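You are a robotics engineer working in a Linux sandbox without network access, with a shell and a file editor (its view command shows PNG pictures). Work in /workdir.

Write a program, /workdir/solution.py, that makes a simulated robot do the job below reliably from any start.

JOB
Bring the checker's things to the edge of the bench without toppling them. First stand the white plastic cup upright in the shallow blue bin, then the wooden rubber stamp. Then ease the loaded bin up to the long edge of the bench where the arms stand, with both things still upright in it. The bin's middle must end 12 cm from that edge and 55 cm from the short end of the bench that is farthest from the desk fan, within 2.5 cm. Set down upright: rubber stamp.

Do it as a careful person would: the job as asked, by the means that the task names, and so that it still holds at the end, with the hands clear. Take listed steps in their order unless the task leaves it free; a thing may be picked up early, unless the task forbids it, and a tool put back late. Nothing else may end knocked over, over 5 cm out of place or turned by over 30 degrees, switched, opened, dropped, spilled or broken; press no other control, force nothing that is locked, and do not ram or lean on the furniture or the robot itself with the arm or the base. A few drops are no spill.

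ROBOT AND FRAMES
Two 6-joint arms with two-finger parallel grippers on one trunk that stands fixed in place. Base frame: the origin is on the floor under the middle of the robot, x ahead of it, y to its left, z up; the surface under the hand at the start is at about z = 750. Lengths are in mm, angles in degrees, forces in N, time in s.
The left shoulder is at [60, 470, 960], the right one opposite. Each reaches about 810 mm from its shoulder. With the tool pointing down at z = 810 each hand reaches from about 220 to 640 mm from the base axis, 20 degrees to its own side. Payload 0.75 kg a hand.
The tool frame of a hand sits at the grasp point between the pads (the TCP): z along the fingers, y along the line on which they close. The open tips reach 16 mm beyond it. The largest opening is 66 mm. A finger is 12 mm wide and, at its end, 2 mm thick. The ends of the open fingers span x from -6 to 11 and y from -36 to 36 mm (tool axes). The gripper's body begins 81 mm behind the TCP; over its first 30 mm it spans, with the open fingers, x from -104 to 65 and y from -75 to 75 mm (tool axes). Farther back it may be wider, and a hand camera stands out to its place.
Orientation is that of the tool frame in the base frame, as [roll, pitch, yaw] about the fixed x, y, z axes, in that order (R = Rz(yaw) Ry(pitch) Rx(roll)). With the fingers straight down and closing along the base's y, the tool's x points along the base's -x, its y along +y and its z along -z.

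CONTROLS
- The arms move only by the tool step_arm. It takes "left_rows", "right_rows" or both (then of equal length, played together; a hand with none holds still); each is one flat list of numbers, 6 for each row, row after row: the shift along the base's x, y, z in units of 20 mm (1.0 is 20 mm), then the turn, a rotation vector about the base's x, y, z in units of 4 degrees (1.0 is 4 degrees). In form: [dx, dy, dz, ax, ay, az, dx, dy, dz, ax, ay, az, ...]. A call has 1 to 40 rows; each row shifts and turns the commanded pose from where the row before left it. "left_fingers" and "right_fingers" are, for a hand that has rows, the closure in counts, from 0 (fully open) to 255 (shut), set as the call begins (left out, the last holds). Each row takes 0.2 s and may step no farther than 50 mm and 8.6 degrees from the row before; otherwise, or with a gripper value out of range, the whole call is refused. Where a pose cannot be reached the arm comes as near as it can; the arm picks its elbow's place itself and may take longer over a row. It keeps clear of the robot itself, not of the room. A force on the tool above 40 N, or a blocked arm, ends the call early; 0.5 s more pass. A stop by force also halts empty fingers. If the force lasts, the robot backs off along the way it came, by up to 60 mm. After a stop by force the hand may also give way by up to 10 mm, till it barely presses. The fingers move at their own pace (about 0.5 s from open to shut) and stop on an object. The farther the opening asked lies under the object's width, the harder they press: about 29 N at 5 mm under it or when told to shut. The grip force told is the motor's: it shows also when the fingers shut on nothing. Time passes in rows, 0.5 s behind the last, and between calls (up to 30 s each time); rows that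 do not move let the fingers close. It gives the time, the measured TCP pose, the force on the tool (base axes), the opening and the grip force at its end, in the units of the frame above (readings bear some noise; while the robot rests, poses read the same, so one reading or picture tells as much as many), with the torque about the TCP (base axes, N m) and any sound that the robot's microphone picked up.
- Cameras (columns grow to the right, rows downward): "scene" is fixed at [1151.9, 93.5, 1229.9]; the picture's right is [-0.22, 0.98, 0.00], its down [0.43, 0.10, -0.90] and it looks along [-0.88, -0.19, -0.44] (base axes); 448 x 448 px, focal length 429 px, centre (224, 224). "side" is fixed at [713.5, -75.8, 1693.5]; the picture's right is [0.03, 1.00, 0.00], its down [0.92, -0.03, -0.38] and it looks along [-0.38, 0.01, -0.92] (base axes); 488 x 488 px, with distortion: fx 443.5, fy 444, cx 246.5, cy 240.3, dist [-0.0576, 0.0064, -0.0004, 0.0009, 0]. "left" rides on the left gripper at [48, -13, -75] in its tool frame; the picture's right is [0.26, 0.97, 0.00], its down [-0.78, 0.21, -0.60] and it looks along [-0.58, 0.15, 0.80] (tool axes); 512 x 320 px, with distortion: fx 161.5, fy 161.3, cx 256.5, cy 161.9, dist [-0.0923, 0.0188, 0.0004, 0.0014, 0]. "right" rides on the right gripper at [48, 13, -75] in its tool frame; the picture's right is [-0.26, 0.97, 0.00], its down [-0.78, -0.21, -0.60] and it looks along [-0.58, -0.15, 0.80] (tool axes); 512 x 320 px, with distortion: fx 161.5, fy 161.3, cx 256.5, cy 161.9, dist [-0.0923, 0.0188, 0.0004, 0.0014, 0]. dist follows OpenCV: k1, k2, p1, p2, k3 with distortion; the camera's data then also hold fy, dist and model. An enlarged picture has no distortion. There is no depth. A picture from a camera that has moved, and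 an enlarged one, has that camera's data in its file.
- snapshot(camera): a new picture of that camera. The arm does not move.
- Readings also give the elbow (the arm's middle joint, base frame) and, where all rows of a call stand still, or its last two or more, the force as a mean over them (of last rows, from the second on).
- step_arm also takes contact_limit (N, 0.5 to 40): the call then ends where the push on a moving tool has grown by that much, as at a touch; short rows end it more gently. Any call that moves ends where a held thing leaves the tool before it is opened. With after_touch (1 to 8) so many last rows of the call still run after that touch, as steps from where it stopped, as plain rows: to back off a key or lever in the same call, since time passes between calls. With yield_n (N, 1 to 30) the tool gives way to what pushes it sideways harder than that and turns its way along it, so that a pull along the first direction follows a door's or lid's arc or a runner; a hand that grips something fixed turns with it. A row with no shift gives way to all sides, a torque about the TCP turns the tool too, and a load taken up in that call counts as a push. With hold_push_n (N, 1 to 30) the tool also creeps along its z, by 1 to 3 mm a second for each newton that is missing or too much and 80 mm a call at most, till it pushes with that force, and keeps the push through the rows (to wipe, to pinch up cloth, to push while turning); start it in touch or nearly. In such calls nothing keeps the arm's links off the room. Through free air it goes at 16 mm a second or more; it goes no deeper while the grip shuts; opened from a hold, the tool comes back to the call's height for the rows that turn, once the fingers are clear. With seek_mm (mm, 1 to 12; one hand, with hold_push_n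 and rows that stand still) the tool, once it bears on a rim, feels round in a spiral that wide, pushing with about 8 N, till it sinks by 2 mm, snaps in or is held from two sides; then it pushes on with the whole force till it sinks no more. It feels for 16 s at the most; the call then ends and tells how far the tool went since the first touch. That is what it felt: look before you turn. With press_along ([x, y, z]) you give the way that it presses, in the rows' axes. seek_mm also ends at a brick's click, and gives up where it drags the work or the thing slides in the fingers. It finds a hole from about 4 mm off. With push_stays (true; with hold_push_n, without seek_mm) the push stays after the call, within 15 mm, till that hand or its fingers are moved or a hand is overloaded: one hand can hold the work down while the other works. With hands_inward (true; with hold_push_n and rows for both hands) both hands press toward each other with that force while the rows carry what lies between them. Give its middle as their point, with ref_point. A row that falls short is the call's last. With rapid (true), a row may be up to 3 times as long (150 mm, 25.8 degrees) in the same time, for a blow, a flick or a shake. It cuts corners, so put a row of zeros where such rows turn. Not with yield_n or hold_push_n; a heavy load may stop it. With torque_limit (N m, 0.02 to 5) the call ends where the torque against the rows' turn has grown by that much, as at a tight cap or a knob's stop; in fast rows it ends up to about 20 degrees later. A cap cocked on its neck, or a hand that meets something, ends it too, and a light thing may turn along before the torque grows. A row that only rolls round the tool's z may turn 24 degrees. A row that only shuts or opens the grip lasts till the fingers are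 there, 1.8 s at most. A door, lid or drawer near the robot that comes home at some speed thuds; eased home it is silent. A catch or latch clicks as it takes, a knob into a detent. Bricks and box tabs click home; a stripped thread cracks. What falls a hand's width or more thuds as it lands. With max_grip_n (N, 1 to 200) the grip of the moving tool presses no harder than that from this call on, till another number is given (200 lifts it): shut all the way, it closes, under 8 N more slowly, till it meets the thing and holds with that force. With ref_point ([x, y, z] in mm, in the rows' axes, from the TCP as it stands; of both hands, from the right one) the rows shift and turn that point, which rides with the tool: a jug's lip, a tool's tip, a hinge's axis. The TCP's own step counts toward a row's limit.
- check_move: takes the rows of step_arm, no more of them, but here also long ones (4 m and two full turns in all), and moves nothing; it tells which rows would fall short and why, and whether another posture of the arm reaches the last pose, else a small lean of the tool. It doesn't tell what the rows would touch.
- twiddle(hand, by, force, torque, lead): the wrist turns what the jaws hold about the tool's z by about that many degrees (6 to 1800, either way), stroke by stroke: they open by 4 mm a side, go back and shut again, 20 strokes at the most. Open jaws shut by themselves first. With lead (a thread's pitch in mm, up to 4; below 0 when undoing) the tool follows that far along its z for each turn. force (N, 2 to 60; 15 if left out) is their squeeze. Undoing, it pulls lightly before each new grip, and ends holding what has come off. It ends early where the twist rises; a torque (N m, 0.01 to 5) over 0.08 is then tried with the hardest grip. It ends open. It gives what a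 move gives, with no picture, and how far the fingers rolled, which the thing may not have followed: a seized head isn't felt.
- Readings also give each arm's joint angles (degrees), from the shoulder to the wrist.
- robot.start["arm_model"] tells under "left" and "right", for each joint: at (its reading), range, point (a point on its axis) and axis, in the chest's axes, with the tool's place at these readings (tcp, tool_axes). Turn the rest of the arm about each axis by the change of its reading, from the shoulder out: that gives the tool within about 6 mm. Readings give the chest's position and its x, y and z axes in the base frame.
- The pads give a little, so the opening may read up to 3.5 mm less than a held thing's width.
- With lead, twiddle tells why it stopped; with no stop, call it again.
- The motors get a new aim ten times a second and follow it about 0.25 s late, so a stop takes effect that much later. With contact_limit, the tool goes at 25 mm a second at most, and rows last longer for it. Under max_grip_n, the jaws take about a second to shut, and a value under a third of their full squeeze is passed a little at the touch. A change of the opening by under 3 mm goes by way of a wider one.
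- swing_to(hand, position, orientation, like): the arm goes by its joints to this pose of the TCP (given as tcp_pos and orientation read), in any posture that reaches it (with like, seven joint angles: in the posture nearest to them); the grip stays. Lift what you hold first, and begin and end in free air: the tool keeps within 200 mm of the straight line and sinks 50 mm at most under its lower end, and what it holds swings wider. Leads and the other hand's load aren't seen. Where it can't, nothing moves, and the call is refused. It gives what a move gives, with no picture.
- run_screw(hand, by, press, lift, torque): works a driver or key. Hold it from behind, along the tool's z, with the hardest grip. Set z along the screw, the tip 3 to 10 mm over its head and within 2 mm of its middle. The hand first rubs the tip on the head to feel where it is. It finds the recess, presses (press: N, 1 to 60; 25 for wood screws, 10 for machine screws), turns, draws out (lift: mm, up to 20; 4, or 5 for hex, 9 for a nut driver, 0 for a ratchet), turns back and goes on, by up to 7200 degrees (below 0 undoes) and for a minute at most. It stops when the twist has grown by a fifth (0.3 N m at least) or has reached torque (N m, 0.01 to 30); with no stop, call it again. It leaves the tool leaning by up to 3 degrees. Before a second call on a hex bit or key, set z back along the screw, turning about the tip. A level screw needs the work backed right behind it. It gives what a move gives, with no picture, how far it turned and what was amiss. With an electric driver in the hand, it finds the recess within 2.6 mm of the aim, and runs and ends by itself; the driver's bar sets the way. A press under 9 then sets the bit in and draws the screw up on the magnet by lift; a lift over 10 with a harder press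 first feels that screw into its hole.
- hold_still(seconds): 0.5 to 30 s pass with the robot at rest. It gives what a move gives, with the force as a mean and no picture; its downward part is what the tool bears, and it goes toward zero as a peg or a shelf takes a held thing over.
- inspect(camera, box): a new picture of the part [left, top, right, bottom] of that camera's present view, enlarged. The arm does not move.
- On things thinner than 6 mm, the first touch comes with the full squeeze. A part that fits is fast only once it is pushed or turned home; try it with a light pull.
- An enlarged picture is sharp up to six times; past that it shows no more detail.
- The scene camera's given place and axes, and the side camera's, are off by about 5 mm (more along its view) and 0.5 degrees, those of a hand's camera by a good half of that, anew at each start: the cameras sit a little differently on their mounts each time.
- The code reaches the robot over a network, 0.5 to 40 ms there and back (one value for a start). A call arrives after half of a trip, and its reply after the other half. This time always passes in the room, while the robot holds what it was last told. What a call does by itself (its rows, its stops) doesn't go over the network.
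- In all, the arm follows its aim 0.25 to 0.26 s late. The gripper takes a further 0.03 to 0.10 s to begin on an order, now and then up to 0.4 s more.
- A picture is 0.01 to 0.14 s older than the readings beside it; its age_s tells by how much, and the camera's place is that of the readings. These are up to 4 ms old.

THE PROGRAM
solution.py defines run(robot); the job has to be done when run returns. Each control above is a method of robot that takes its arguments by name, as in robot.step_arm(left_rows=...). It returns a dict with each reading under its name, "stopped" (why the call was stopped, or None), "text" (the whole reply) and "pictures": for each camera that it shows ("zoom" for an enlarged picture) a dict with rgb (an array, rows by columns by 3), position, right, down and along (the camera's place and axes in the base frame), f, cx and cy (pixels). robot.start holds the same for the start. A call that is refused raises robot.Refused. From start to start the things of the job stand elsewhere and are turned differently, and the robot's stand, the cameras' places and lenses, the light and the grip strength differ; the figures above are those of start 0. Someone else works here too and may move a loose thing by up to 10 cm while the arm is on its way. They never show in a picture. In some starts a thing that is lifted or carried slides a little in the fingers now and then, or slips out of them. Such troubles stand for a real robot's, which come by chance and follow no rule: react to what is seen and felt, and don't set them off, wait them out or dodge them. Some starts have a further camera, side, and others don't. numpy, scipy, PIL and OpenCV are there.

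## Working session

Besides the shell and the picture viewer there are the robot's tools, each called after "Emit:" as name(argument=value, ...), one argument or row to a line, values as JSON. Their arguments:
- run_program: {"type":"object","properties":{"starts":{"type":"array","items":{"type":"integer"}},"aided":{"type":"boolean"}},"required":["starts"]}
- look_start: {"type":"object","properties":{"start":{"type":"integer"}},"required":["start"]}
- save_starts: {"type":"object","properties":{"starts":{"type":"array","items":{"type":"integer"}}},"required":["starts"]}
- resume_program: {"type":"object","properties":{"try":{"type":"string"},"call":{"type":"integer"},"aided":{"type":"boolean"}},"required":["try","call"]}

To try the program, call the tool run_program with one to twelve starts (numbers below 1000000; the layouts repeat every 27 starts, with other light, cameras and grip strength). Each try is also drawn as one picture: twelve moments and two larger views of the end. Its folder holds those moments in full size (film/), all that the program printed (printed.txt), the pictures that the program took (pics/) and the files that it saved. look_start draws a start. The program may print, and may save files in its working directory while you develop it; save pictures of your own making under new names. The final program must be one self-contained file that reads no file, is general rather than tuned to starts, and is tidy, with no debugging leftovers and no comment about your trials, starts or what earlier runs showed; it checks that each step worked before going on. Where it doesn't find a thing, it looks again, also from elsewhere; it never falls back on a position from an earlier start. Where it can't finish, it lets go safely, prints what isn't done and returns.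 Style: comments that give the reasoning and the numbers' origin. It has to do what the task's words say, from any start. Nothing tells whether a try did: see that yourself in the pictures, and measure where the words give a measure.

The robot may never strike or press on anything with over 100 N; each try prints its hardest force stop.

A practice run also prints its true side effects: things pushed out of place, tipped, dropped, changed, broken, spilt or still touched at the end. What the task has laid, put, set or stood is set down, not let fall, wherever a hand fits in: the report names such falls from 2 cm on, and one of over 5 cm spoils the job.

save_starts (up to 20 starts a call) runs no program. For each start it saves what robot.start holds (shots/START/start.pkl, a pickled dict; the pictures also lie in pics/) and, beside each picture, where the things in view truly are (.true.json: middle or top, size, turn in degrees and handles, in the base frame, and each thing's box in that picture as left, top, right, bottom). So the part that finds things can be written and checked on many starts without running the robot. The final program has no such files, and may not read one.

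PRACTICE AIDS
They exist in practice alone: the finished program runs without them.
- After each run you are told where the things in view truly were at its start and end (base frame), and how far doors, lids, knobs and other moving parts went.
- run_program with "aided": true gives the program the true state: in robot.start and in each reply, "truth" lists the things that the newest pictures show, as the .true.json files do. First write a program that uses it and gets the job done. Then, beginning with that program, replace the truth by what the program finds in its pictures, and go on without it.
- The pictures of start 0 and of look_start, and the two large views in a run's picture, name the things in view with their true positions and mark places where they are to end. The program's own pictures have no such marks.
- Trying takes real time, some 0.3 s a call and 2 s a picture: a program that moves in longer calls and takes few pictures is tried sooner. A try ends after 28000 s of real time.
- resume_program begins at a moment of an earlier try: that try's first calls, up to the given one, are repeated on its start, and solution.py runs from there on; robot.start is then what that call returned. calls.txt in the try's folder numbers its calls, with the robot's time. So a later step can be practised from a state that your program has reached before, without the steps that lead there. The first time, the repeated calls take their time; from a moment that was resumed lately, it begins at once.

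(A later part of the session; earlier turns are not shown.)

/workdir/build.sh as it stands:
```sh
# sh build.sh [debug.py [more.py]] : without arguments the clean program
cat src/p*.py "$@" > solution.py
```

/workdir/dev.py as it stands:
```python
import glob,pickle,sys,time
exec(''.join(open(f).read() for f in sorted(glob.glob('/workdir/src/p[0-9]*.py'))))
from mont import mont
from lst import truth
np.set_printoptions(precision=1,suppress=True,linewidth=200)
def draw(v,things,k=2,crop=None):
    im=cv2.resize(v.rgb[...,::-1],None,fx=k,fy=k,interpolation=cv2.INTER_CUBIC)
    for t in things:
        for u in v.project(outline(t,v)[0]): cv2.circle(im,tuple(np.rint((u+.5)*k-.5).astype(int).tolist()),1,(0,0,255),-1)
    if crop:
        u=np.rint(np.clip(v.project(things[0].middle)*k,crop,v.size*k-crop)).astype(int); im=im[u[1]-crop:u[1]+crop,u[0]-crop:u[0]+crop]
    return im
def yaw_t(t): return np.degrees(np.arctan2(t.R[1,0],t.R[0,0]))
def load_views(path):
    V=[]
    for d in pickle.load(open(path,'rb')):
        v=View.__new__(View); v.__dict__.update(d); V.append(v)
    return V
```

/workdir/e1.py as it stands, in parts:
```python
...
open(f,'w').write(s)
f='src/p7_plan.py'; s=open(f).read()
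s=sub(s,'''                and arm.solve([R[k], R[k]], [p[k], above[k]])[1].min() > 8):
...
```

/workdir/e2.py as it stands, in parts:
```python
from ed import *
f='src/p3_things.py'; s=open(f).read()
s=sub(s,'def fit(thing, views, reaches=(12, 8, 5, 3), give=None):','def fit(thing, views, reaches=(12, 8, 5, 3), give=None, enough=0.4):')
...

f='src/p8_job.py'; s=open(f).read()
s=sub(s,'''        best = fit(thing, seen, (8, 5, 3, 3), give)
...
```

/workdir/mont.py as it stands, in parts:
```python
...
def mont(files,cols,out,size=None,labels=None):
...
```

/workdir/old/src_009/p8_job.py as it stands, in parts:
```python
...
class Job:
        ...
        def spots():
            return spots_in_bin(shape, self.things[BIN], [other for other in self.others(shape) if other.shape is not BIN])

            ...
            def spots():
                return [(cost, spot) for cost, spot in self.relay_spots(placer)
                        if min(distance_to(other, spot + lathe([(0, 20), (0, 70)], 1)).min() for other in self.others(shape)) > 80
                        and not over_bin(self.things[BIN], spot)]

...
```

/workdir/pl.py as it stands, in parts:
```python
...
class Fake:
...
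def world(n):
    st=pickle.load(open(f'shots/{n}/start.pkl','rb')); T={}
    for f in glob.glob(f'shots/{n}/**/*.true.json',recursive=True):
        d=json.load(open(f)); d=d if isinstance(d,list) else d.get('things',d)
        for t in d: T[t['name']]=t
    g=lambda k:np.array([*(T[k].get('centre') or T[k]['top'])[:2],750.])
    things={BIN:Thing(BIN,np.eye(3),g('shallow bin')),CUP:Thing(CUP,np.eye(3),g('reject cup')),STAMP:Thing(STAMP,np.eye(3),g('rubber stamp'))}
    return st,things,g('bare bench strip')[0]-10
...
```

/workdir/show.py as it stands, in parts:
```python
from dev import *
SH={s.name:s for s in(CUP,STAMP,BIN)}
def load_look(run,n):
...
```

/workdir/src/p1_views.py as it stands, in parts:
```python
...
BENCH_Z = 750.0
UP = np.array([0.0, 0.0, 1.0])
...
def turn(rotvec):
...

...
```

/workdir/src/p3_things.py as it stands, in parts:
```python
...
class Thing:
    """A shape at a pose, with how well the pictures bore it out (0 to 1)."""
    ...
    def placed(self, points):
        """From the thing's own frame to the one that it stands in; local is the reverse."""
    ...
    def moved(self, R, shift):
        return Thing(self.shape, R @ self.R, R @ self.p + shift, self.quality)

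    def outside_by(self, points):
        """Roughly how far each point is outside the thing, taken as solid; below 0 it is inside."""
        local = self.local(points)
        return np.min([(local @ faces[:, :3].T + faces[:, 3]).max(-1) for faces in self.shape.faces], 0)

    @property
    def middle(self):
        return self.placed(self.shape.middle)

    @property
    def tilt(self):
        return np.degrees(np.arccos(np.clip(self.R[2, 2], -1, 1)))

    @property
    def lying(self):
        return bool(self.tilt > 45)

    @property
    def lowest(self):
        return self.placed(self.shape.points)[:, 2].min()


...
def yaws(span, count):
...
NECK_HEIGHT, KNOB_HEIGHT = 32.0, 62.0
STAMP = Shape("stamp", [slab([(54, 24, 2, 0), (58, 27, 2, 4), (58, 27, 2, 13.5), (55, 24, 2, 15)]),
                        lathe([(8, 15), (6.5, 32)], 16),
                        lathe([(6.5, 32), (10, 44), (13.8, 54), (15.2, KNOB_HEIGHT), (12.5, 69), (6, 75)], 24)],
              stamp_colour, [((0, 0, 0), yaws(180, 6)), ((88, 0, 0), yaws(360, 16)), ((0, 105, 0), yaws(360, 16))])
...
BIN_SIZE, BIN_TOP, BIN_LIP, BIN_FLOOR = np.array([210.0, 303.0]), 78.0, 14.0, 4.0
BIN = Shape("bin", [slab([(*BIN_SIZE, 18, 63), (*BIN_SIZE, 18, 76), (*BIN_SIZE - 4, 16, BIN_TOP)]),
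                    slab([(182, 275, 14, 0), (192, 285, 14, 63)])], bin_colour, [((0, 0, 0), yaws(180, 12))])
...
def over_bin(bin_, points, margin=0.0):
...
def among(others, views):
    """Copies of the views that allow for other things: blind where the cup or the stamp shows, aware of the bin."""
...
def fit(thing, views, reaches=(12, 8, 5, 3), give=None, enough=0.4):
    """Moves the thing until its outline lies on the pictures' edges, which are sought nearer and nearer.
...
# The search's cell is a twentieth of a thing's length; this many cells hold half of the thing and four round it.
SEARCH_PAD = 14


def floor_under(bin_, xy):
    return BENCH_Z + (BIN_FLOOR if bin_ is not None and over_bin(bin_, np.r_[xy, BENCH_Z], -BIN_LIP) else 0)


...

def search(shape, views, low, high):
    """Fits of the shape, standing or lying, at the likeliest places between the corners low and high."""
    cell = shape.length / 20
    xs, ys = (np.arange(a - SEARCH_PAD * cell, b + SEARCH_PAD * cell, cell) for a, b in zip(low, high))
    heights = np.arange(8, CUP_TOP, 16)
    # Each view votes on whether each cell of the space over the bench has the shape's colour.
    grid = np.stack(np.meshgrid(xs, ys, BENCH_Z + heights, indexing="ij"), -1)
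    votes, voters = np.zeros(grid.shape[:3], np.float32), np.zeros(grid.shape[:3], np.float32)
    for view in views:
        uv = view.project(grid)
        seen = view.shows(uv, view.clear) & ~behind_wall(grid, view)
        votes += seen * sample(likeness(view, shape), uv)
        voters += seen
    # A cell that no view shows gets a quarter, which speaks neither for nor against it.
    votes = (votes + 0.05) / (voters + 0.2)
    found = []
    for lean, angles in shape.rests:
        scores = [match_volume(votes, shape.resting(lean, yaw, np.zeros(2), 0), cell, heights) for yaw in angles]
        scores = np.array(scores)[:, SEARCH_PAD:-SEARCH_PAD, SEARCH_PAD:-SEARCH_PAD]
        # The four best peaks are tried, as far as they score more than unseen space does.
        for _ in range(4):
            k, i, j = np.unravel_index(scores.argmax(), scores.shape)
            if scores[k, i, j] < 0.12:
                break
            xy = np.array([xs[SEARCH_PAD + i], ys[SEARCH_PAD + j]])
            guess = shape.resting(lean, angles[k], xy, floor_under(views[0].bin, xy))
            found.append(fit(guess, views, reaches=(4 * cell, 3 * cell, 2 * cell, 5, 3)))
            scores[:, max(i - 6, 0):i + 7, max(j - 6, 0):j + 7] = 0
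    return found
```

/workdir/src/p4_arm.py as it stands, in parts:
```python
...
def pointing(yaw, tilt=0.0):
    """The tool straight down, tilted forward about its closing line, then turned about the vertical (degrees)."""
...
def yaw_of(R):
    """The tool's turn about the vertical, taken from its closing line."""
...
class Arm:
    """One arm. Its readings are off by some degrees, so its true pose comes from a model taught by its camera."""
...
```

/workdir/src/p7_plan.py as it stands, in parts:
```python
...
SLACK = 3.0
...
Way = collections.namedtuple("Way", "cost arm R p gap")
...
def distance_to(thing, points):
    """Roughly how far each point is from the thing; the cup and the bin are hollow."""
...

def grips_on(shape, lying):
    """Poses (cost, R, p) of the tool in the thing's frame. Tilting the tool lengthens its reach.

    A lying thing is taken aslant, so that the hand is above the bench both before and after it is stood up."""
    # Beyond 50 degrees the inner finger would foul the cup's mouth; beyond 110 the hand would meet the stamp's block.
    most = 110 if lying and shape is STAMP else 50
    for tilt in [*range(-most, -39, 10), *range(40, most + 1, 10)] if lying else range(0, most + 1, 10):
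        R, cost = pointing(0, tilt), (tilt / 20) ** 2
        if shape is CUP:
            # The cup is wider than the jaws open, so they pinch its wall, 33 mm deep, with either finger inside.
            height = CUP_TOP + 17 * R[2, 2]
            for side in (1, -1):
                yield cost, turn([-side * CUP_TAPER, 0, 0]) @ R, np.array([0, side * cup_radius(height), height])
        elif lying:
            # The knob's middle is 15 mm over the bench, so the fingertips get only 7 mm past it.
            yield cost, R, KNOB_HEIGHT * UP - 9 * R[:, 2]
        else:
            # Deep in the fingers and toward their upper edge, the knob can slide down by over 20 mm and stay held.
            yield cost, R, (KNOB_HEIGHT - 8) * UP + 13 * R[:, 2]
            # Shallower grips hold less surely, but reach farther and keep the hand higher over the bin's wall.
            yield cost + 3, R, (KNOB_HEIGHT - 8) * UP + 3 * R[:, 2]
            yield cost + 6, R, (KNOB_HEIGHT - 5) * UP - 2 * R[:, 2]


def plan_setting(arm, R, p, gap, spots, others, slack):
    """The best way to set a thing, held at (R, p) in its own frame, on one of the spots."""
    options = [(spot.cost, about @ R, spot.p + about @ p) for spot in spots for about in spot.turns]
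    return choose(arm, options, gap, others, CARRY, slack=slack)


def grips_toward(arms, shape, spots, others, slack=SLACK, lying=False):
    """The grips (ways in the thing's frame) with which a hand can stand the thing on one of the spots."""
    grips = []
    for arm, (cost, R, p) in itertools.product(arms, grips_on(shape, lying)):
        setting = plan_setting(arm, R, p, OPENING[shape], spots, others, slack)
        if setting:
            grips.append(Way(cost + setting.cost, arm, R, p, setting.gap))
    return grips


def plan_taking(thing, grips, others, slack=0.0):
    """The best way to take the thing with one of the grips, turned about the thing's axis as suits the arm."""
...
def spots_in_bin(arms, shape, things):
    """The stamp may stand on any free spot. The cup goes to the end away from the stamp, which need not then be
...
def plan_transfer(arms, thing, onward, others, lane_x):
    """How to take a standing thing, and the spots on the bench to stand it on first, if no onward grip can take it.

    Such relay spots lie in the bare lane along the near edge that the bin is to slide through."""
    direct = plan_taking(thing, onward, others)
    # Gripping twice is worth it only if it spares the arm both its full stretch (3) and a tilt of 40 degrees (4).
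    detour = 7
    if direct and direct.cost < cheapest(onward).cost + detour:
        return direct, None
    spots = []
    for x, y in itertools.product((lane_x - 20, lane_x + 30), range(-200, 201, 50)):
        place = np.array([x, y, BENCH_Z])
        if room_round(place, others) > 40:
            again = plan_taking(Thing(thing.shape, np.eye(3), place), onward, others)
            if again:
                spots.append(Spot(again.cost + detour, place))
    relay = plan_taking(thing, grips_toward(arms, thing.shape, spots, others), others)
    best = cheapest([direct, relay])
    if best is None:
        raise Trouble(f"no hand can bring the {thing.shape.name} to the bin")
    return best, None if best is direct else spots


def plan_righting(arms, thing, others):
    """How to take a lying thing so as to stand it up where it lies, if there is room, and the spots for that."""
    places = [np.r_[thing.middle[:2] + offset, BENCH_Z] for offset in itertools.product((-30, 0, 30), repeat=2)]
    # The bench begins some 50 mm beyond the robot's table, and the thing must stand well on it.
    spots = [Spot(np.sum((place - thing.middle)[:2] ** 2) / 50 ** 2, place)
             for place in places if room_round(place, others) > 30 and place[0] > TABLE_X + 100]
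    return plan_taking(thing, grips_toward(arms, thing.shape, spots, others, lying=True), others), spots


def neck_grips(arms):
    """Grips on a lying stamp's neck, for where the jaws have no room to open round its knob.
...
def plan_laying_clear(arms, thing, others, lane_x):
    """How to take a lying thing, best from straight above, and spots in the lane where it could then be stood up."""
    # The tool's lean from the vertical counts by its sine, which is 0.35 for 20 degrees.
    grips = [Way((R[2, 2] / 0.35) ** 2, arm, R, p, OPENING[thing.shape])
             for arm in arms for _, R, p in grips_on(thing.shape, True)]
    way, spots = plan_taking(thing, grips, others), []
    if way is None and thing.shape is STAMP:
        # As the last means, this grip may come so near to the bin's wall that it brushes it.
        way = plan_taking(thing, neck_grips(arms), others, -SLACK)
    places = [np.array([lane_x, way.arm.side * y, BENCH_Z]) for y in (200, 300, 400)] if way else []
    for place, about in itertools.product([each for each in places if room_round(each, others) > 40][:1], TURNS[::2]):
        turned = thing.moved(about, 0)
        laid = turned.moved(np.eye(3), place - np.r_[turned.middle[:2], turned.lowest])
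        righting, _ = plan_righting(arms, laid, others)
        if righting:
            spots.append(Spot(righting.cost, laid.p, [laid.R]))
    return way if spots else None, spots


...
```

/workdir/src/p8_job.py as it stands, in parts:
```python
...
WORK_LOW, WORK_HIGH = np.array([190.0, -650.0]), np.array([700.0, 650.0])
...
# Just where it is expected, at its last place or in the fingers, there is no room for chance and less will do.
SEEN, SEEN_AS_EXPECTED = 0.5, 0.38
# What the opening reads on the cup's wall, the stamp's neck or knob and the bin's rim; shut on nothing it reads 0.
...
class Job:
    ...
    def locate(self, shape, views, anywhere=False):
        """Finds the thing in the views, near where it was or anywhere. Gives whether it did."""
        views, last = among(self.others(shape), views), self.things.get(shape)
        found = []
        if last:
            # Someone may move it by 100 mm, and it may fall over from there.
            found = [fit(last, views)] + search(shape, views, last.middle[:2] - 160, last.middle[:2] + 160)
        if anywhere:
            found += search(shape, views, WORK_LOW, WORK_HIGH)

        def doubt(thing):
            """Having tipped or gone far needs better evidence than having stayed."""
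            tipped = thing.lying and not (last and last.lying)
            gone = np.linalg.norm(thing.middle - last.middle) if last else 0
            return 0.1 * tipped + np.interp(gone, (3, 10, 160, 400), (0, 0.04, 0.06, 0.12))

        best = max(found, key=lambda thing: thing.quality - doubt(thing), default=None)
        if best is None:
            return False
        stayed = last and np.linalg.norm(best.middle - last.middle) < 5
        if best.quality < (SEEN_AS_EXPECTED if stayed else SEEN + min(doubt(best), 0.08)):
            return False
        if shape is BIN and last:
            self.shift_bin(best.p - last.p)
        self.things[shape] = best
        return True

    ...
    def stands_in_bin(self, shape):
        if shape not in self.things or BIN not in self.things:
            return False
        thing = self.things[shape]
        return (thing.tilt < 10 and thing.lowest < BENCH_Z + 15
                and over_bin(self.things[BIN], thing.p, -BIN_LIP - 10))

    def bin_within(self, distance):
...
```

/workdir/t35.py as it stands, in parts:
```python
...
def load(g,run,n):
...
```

```bash
cd /workdir; mkdir -p old/src_ctx9; cp src/* old/src_ctx9/; python3 - <<'E'
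import re
p='src/p3_things.py'; s=open(p).read()
s=s.replace('''def search(shape, views, low, high):
    """Fits of the shape, standing or lying, at the likeliest places between the corners low and high."""
''','''def search(shape, views, low, high, propped=False):
    """Fits of the shape, at rest or else propped, at the likeliest places between the corners low and high."""
    rests, give = (PROPPED, PROPPED_GIVE) if propped else (shape.rests, None)
''')
s=s.replace("    for lean, angles in shape.rests:\n","    for lean, angles in rests:\n")
s=s.replace("fit(guess, views, reaches=(4 * cell, 3 * cell, 2 * cell, 5, 3)))","fit(guess, views, (4 * cell, 3 * cell, 2 * cell, 5, 3), give))")
s=s.replace('''SEARCH_PAD = 14
''','''SEARCH_PAD = 14
# A thing that has fallen against something is propped at any angle. One of these leans is within 20 degrees of it,
# and the fit, which is then free to tilt it too, finds the rest.
PROPPED = [(lean, yaws(360, 16)) for lean in ((35, 0, 0), (60, 0, 0), (0, 50, 0))]
PROPPED_GIVE = np.diag([20.0, 20.0, 5.0, 0.3, 0.3, 0.4])
''')
open(p,'w').write(s)
E
cat > t51.py <<'E'
from show import *
for a in sys.argv[1:]:
    run,n=a.split(':'); V,T=load_look(run,int(n))
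    last=T[0]; W=among(T[1:],V); print(a,len(V))
    for pr in (False,True):
        t0=time.time(); F=search(last.shape,W,last.middle[:2]-160,last.middle[:2]+160,pr)
        F.sort(key=lambda t:-t.quality)
        print(pr,'%.1fs'%(time.time()-t0),[(t.middle.round(),round(t.tilt),round(t.lowest,1),round(t.quality,2)) for t in F[:4]])
    pickle.dump((F[0].R,F[0].p),open('v/prop_%s.pkl'%run,'wb'))
    mont([draw(v,F[:1],4,160) for v in V[:8]],4,'v/%s.png'%run)
E
python3 t51.py 048_start14:47 048_start14:50 048_start14:53 048_start20:53 048_start20:56 048_start20:59
```

```text
048_start14:47 8
False 1.1s [(array([527., 156., 769.]), 88, np.float64(754.0), np.float64(0.4)), (array([530., 154., 792.]), 0, np.float64(754.0), np.float64(0.39)), (array([535., 153., 792.]), 0, np.float64(754.0), np.float64(0.38)), (array([525., 143., 776.]), 105, np.float64(754.0), np.float64(0.38))]
True 1.2s [(array([521., 146., 791.]), 38, np.float64(752.9), np.float64(0.68)), (array([520., 145., 792.]), 35, np.float64(753.8), np.float64(0.68)), (array([516., 150., 794.]), 40, np.float64(746.5), np.float64(0.45)), (array([499., 173., 781.]), 73, np.float64(756.2), np.float64(0.31))]
048_start14:50 12
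False 1.5s [(array([528., 156., 769.]), 88, np.float64(754.0), np.float64(0.41)), (array([532., 154., 792.]), 0, np.float64(754.0), np.float64(0.4)), (array([493., 145., 769.]), 88, np.float64(754.0), np.float64(0.37)), (array([483., 116., 769.]), 88, np.float64(754.0), np.float64(0.35))]
True 1.5s [(array([520., 145., 792.]), 35, np.float64(754.0), np.float64(0.7)), (array([520., 145., 792.]), 36, np.float64(753.3), np.float64(0.69)), (array([517., 151., 793.]), 38, np.float64(745.9), np.float64(0.45)), (array([501., 173., 782.]), 74, np.float64(757.5), np.float64(0.29))]
048_start14:53 16
False 1.9s [(array([529., 156., 769.]), 88, np.float64(754.0), np.float64(0.4)), (array([531., 154., 792.]), 0, np.float64(754.0), np.float64(0.38)), (array([494., 145., 769.]), 88, np.float64(754.0), np.float64(0.38)), (array([483., 116., 769.]), 88, np.float64(754.0), np.float64(0.35))]
True 1.9s [(array([520., 145., 792.]), 35, np.float64(754.1), np.float64(0.69)), (array([520., 145., 792.]), 36, np.float64(753.6), np.float64(0.68)), (array([520., 145., 792.]), 35, np.float64(753.8), np.float64(0.67)), (array([497., 144., 777.]), 102, np.float64(754.9), np.float64(0.54))]
048_start20:53 8
False 1.0s [(array([ 598., -172.,  769.]), 88, np.float64(754.0), np.float64(0.42)), (array([ 604., -163.,  776.]), 105, np.float64(754.0), np.float64(0.41)), (array([ 581., -153.,  792.]), 0, np.float64(754.0), np.float64(0.34)), (array([ 603., -173.,  776.]), 105, np.float64(754.0), np.float64(0.32))]
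True 1.3s [(array([ 598., -167.,  788.]), 44, np.float64(750.2), np.float64(0.7)), (array([ 598., -167.,  786.]), 46, np.float64(748.8), np.float64(0.7)), (array([ 619., -194.,  797.]), 60, np.float64(754.5), np.float64(0.49)), (array([ 600., -168.,  799.]), 56, np.float64(754.8), np.float64(0.4))]
048_start20:56 12
False 1.7s [(array([ 598., -172.,  769.]), 88, np.float64(754.0), np.float64(0.43)), (array([ 581., -153.,  792.]), 0, np.float64(754.0), np.float64(0.36)), (array([ 604., -163.,  776.]), 105, np.float64(754.0), np.float64(0.36)), (array([ 620., -198.,  776.]), 105, np.float64(754.0), np.float64(0.34))]
True 2.0s [(array([ 598., -167.,  788.]), 44, np.float64(749.6), np.float64(0.68)), (array([ 598., -167.,  786.]), 46, np.float64(748.3), np.float64(0.67)), (array([ 619., -195.,  796.]), 61, np.float64(754.2), np.float64(0.48)), (array([ 600., -169.,  799.]), 57, np.float64(756.2), np.float64(0.38))]
048_start20:59 16
False 2.1s [(array([ 598., -172.,  769.]), 88, np.float64(754.0), np.float64(0.41)), (array([ 603., -162.,  776.]), 105, np.float64(754.0), np.float64(0.38)), (array([ 581., -153.,  792.]), 0, np.float64(754.0), np.float64(0.35)), (array([ 602., -172.,  776.]), 105, np.float64(754.0), np.float64(0.31))]
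True 2.2s [(array([ 598., -166.,  787.]), 45, np.float64(749.3), np.float64(0.7)), (array([ 598., -167.,  788.]), 45, np.float64(750.1), np.float64(0.7)), (array([ 619., -196.,  796.]), 65, np.float64(755.2), np.float64(0.5)), (array([ 595., -142.,  794.]), 24, np.float64(748.5), np.float64(0.39))]
```

```bash
cd /workdir; cat rb.py; echo ------; cat pl.py | head -40; tail -30 runs/048_start14/calls.txt | head -3; grep -n "TROUBLE" runs/048_start14/log.txt runs/048_start20/log.txt | head -4; grep -n "" runs/048_start14/calls.txt | sed -n 1,5p
```

```text
from pl import *
def one(seed):
    rng=np.random.default_rng(seed); st,things,lane=world(seed%27)
    shape=CUP if seed%3==0 else STAMP
    lean=(85.7,0,0) if shape is CUP else (88,0,0) if seed%3==1 else (0,105,0)
    others=[t for s,t in things.items() if s is not shape]
    while True:
        xy=things[shape].p[:2]+rng.uniform(-1,1,2)*[50,150]
        s=shape.resting(lean,rng.uniform(0,6.28),xy,750)
        if xy[0]>lane-70 and min(distance_to(o,s.placed(shape.points)).min() for o in others)>5 and not over_bin(things[BIN],s.middle): break
    out=[]
    for new in (0,1):
        arms=[Arm(Fake(st),k,dict(st)) for k in('left','right')]
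        for a in arms:
            if not new: a.limits[3],a.limits[4,0]=np.radians((-175,175)),np.radians(-105)
        out.append('R' if plan_righting(arms,s,others)[0] else 'L' if plan_laying_clear(arms,s,others,lane)[0] else '-')
    return ('cup','stampA','stampB')[seed%3],''.join(out)
if __name__=='__main__':
    t=time.time(); print(sorted(collections.Counter(mp.Pool(2).map(one,range(int(sys.argv[1])),1)).items()),time.time()-t)
------
from dev import *
import multiprocessing as mp, json
class Fake:
    def __init__(s,st): s.start=st
    def check_move(s,**k): return {'text':''}
def world(n):
    st=pickle.load(open(f'shots/{n}/start.pkl','rb')); T={}
    for f in glob.glob(f'shots/{n}/**/*.true.json',recursive=True):
        d=json.load(open(f)); d=d if isinstance(d,list) else d.get('things',d)
        for t in d: T[t['name']]=t
    g=lambda k:np.array([*(T[k].get('centre') or T[k]['top'])[:2],750.])
    things={BIN:Thing(BIN,np.eye(3),g('shallow bin')),CUP:Thing(CUP,np.eye(3),g('reject cup')),STAMP:Thing(STAMP,np.eye(3),g('rubber stamp'))}
    return st,things,g('bare bench strip')[0]-10
def one(n):
    st,things,lane=world(n); out=[]
    for new in (0,1):
        arms=[Arm(Fake(st),k,dict(st)) for k in('left','right')]
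        for a in arms:
            if not new: a.limits[3],a.limits[4,0]=np.radians((-175,175)),np.radians(-105)
        others=[things[BIN],things[STAMP]]
        onward=grips_toward(arms,CUP,spots_in_bin(arms,CUP,things),others)
        if not onward: out.append('draw'); continue
        try:
            w,r=plan_transfer(arms,things[CUP],onward,others,lane); J=np.degrees(w.arm.solve(w.R,w.p)[0][0])
            out.append('%s c%.1f tilt %.0f j4 %.0f j5 %.0f %s'%(w.arm.name,w.cost,np.degrees(np.arccos(-w.R[2,2])),J[3],J[4],'RELAY' if r else ''))
        except Trouble as e: out.append(str(e))
    return n,out
if __name__=='__main__':
    for n,o in mp.Pool(2).map(one,range(27)): print(n,o[0],'|',o[1] if o[0]!=o[1] else '=')
234 307.5 s snapshot
235 307.7 s snapshot
236 307.7 s snapshot
runs/048_start14/log.txt:97: 192 TROUBLE the stamp is not in the grip
runs/048_start14/log.txt:120: 245 TROUBLE not to be seen: stamp
runs/048_start14/log.txt:141: 310 TROUBLE not to be seen: stamp
runs/048_start14/log.txt:162: 369 TROUBLE not to be seen: stamp
1:1 2.8 s step_arm
2:2 2.8 s snapshot
3:3 2.8 s snapshot
4:4 5.0 s step_arm
5:5 5.0 s snapshot
```

```bash
cd /workdir; cat > t52.py <<'E'
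from pl import *
from show import load_look
_w=lambda w:w and 'cost %.1f %s %s yaw %.0f tilt %.0f gap %.0f'%(w.cost,w.arm.name,w.p,np.degrees(yaw_of(w.R)),np.degrees(np.arccos(min(1,-w.R[2,2]))),w.gap)
for run,n,k in (('048_start14',53,14),('048_start20',59,20)):
    V,T=load_look(run,n); st,_,lane=world(k)
    s=Thing(STAMP,*pickle.load(open('v/prop_%s.pkl'%run,'rb'))); things={t.shape:t for t in T[1:]}; things[STAMP]=s; others=T[1:]
    arms=[Arm(Fake(st),k,dict(st)) for k in('left','right')]
    print(run,s.tilt,s.R[:,2],[ (o.shape.name,distance_to(o,s.placed(STAMP.points)).min()) for o in others])
    onward=grips_toward(arms,STAMP,spots_in_bin(arms,STAMP,things),others)
    print(len(onward))
    for sl in (0,-3,-5): 
        print(sl,'onward',_w(plan_taking(s,onward,others,sl)))
        allg=[Way(c,a,R,p,g) for a in arms for c,R,p in grips_on(STAMP,False) for g in (52,44)]
        print(sl,'any',_w(plan_taking(s,allg,others,sl)))
        allg=[Way(c,a,R,p,g) for a in arms for c,R,p in grips_on(STAMP,True) for g in (52,44)]
        print(sl,'lying',_w(plan_taking(s,allg,others,sl)))
        print(sl,'neck',_w(plan_taking(s,list(neck_grips(arms)),others,sl)))
E
python3 t52.py
```

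```text
048_start14 34.94966481747997 [0.5 0.3 0.8] [('bin', np.float64(0.14507861882680118)), ('cup', np.float64(132.31939169613145))]
15
0 onward None
0 any None
0 lying None
0 neck None
-3 onward None
-3 any None
-3 lying None
-3 neck None
-5 onward None
-5 any None
-5 lying None
-5 neck None
048_start20 45.387580138321454 [ 0.5 -0.5  0.7] [('bin', np.float64(-4.735063730063416)), ('cup', np.float64(4.9977340505647945))]
7
0 onward None
0 any None
0 lying cost 9.3 right [ 606.9 -180.3  811.8] yaw -22 tilt 28 gap 52
0 neck None
-3 onward cost 13.4 right [ 607.1 -174.4  795.3] yaw -34 tilt 12 gap 52
-3 any cost 9.7 right [ 609.  -173.4  785.5] yaw -34 tilt 12 gap 52
-3 lying cost 7.0 right [ 608.2 -181.   812.1] yaw -22 tilt 23 gap 52
-3 neck cost 1.9 right [ 590.4 -162.6  792.5] yaw -34 tilt 28 gap 28
-5 onward cost 10.9 right [ 607.4 -173.8  795.4] yaw -22 tilt 23 gap 52
-5 any cost 9.3 right [ 606.9 -173.6  795.4] yaw -22 tilt 21 gap 52
-5 lying cost 4.7 right [ 609.3 -183.   811.6] yaw -9 tilt 31 gap 44
-5 neck cost 1.9 right [ 590.4 -162.6  792.5] yaw -34 tilt 28 gap 28
```

```bash
cd /workdir; python3 - <<'E'
def rep(p,*pairs):
    s=open(p).read()
    for a,b in pairs:
        assert s.count(a)==1,(p,a,s.count(a)); s=s.replace(a,b)
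    open(p,'w').write(s)
rep('src/p3_things.py',('''    @property
    def lying(self):
        return bool(self.tilt > 45)
''','''    @property
    def upright(self):
        """A fit is good to some 5 degrees; nothing here topples at under 15."""
        return bool(self.tilt < 10)

    @property
    def lying(self):
        """Too flat for a grip from above its top; between upright and lying, it is propped on something."""
        return bool(self.tilt > 60)
'''))
rep('src/p7_plan.py',
('''def plan_setting(arm,''','''def knob_grips():
    """More grips for a propped stamp: its knob is nearly a ball, so the jaws may close on it up to 30 degrees askew."""
    for skew, tilt in itertools.product(range(-30, 31, 15), range(0, 61, 15)):
        R = turn(np.radians([skew, 0, 0])) @ pointing(0, tilt)
        yield (skew ** 2 + tilt ** 2) / 20 ** 2, R, KNOB_HEIGHT * UP - 7 * R[:, 2]


def plan_setting(arm,'''),
('''def grips_toward(arms, shape, spots, others, slack=SLACK, lying=False):
    """The grips (ways in the thing's frame) with which a hand can stand the thing on one of the spots."""
    grips = []
    for arm, (cost, R, p) in itertools.product(arms, grips_on(shape, lying)):
''','''def grips_toward(arms, shape, spots, others, slack=SLACK, poses=None):
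    """The grips (ways in the thing's frame) with which a hand can stand the thing on one of the spots."""
    grips = []
    for arm, (cost, R, p) in itertools.product(arms, poses or grips_on(shape)):
'''),
('def grips_on(shape, lying):','def grips_on(shape, lying=False):'),
('''    relay = plan_taking(thing, grips_toward(arms, thing.shape, spots, others), others)
''','''    relay = plan_taking(thing, grips_toward(arms, thing.shape, spots, others), others)
    if not (direct or relay or thing.upright) and thing.shape is STAMP:
        # The fingers may brush what it is propped on.
        relay = plan_taking(thing, grips_toward(arms, STAMP, spots, others, poses=knob_grips()), others, -SLACK)
'''),
('''    return plan_taking(thing, grips_toward(arms, thing.shape, spots, others, lying=True), others), spots
''','''    grips = grips_toward(arms, thing.shape, spots, others, poses=grips_on(thing.shape, lying=True))
    return plan_taking(thing, grips, others), spots
'''),
('grips_on(thing.shape, True)]','grips_on(thing.shape, lying=True)]'),
('''    """How to take a standing thing, and the spots on the bench to stand it on first, if no onward grip can take it.
''','''    """How to take a standing or propped thing, and the spots to stand it on first, if no onward grip can take it.
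'''),
('Such relay spots lie in the bare lane','Such relay spots lie on the bench, in the bare lane'),
)
rep('src/p8_job.py',
('''        found = []
        if last:
            # Someone may move it by 100 mm, and it may fall over from there.
            found = [fit(last, views)] + search(shape, views, last.middle[:2] - 160, last.middle[:2] + 160)
        if anywhere:
            found += search(shape, views, WORK_LOW, WORK_HIGH)
''','''        found = search(shape, views, WORK_LOW, WORK_HIGH) if anywhere else []
        if last:
            # Someone may move it by 100 mm, and it may fall over from there.
            low, high = last.middle[:2] - 160, last.middle[:2] + 160
            found += [fit(last, views)] + search(shape, views, low, high)
            if anywhere and shape is not BIN and max(thing.quality for thing in found) < SURELY_SEEN:
                found += search(shape, views, low, high, propped=True)
'''),
('tipped = thing.lying and not (last and last.lying)','tipped = not thing.upright and (last is None or last.upright)'),
('SEEN + min(doubt(best), 0.08))','min(SEEN + doubt(best), SURELY_SEEN))'),
('SEEN, SEEN_AS_EXPECTED = 0.5, 0.38','SURELY_SEEN, SEEN, SEEN_AS_EXPECTED = 0.58, 0.5, 0.38'),
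('''        return (thing.tilt < 10 and thing.lowest < BENCH_Z + 15
                and over_bin(self.things[BIN], thing.p, -BIN_LIP - 10))
''','''        return thing.upright and thing.lowest < BENCH_Z + 15 and over_bin(self.things[BIN], thing.p, -BIN_LIP - 10)
'''))
E
grep -n "lying" src/*.py | cut -c1-150
cat > t52.py <<'E'
from pl import *
from show import load_look
_w=lambda w:w and 'cost %.1f %s %s yaw %.0f tilt %.0f gap %.0f'%(w.cost,w.arm.name,w.p,np.degrees(yaw_of(w.R)),np.degrees(np.arccos(min(1,-w.R[2,2]))),w.gap)
for run,n,k in (('048_start14',53,14),('048_start20',59,20)):
    V,T=load_look(run,n); st,_,lane=world(k)
    s=Thing(STAMP,*pickle.load(open('v/prop_%s.pkl'%run,'rb'))); things={t.shape:t for t in T[1:]}; things[STAMP]=s; others=T[1:]
    arms=[Arm(Fake(st),k,dict(st)) for k in('left','right')]
    t0=time.time()
    onward=grips_toward(arms,STAMP,spots_in_bin(arms,STAMP,things),others)
    try: w,r=plan_transfer(arms,s,onward,others,lane); print(_w(w),r and len(r),time.time()-t0)
    except Trouble as e: print(e,time.time()-t0)
E
python3 t52.py
```

```text
src/p3_things.py:77:    def lying(self):
src/p3_things.py:78:        """Too flat for a grip from above its top; between upright and lying, it is propped on something."""
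src/p7_plan.py:116:def grips_on(shape, lying=False):
src/p7_plan.py:119:    A lying thing is taken aslant, so that the hand is above the bench both before and after it is stood up."""
src/p7_plan.py:121:    most = 110 if lying and shape is STAMP else 50
src/p7_plan.py:122:    for tilt in [*range(-most, -39, 10), *range(40, most + 1, 10)] if lying else range(0, most + 1, 10):
src/p7_plan.py:129:        elif lying:
src/p7_plan.py:165:    # The turns count from the way up, or the jaws might not close level on a lying thing.
src/p7_plan.py:166:    axes = thing.R @ turn(UP * np.arctan2(thing.R[2, 1], thing.R[2, 0]) * thing.lying) @ TURNS
src/p7_plan.py:238:    """How to take a lying thing so as to stand it up where it lies, if there is room, and the spots for that."""
src/p7_plan.py:243:    grips = grips_toward(arms, thing.shape, spots, others, poses=grips_on(thing.shape, lying=True))
src/p7_plan.py:248:    """Grips on a lying stamp's neck, for where the jaws have no room to open round its knob.
src/p7_plan.py:257:    """How to take a lying thing, best from straight above, and spots in the lane where it could then be stood up."""
src/p7_plan.py:260:             for arm in arms for _, R, p in grips_on(thing.shape, lying=True)]
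src/p8_job.py:334:        if thing.lying:
cost 17.2 left [531.3 152.9 819.5] yaw 92 tilt 8 gap 52 17 4.598859548568726
cost 20.8 right [ 607.7 -179.7  810. ] yaw -7 tilt 27 gap 52 16 4.50527811050415
```

```bash
cd /workdir; python3 - <<'E'
p='src/p8_job.py'; s=open(p).read()
s=s.replace('tipped = not thing.upright and (last is None or last.upright)','tipped = thing.tilt > (last.tilt if last else 0) + 25')
open(p,'w').write(s)
E
sh build.sh debug.py t32.py; python3 -c "import solution"; awk 'length>120' src/*.py
```

```text
(no output)
```

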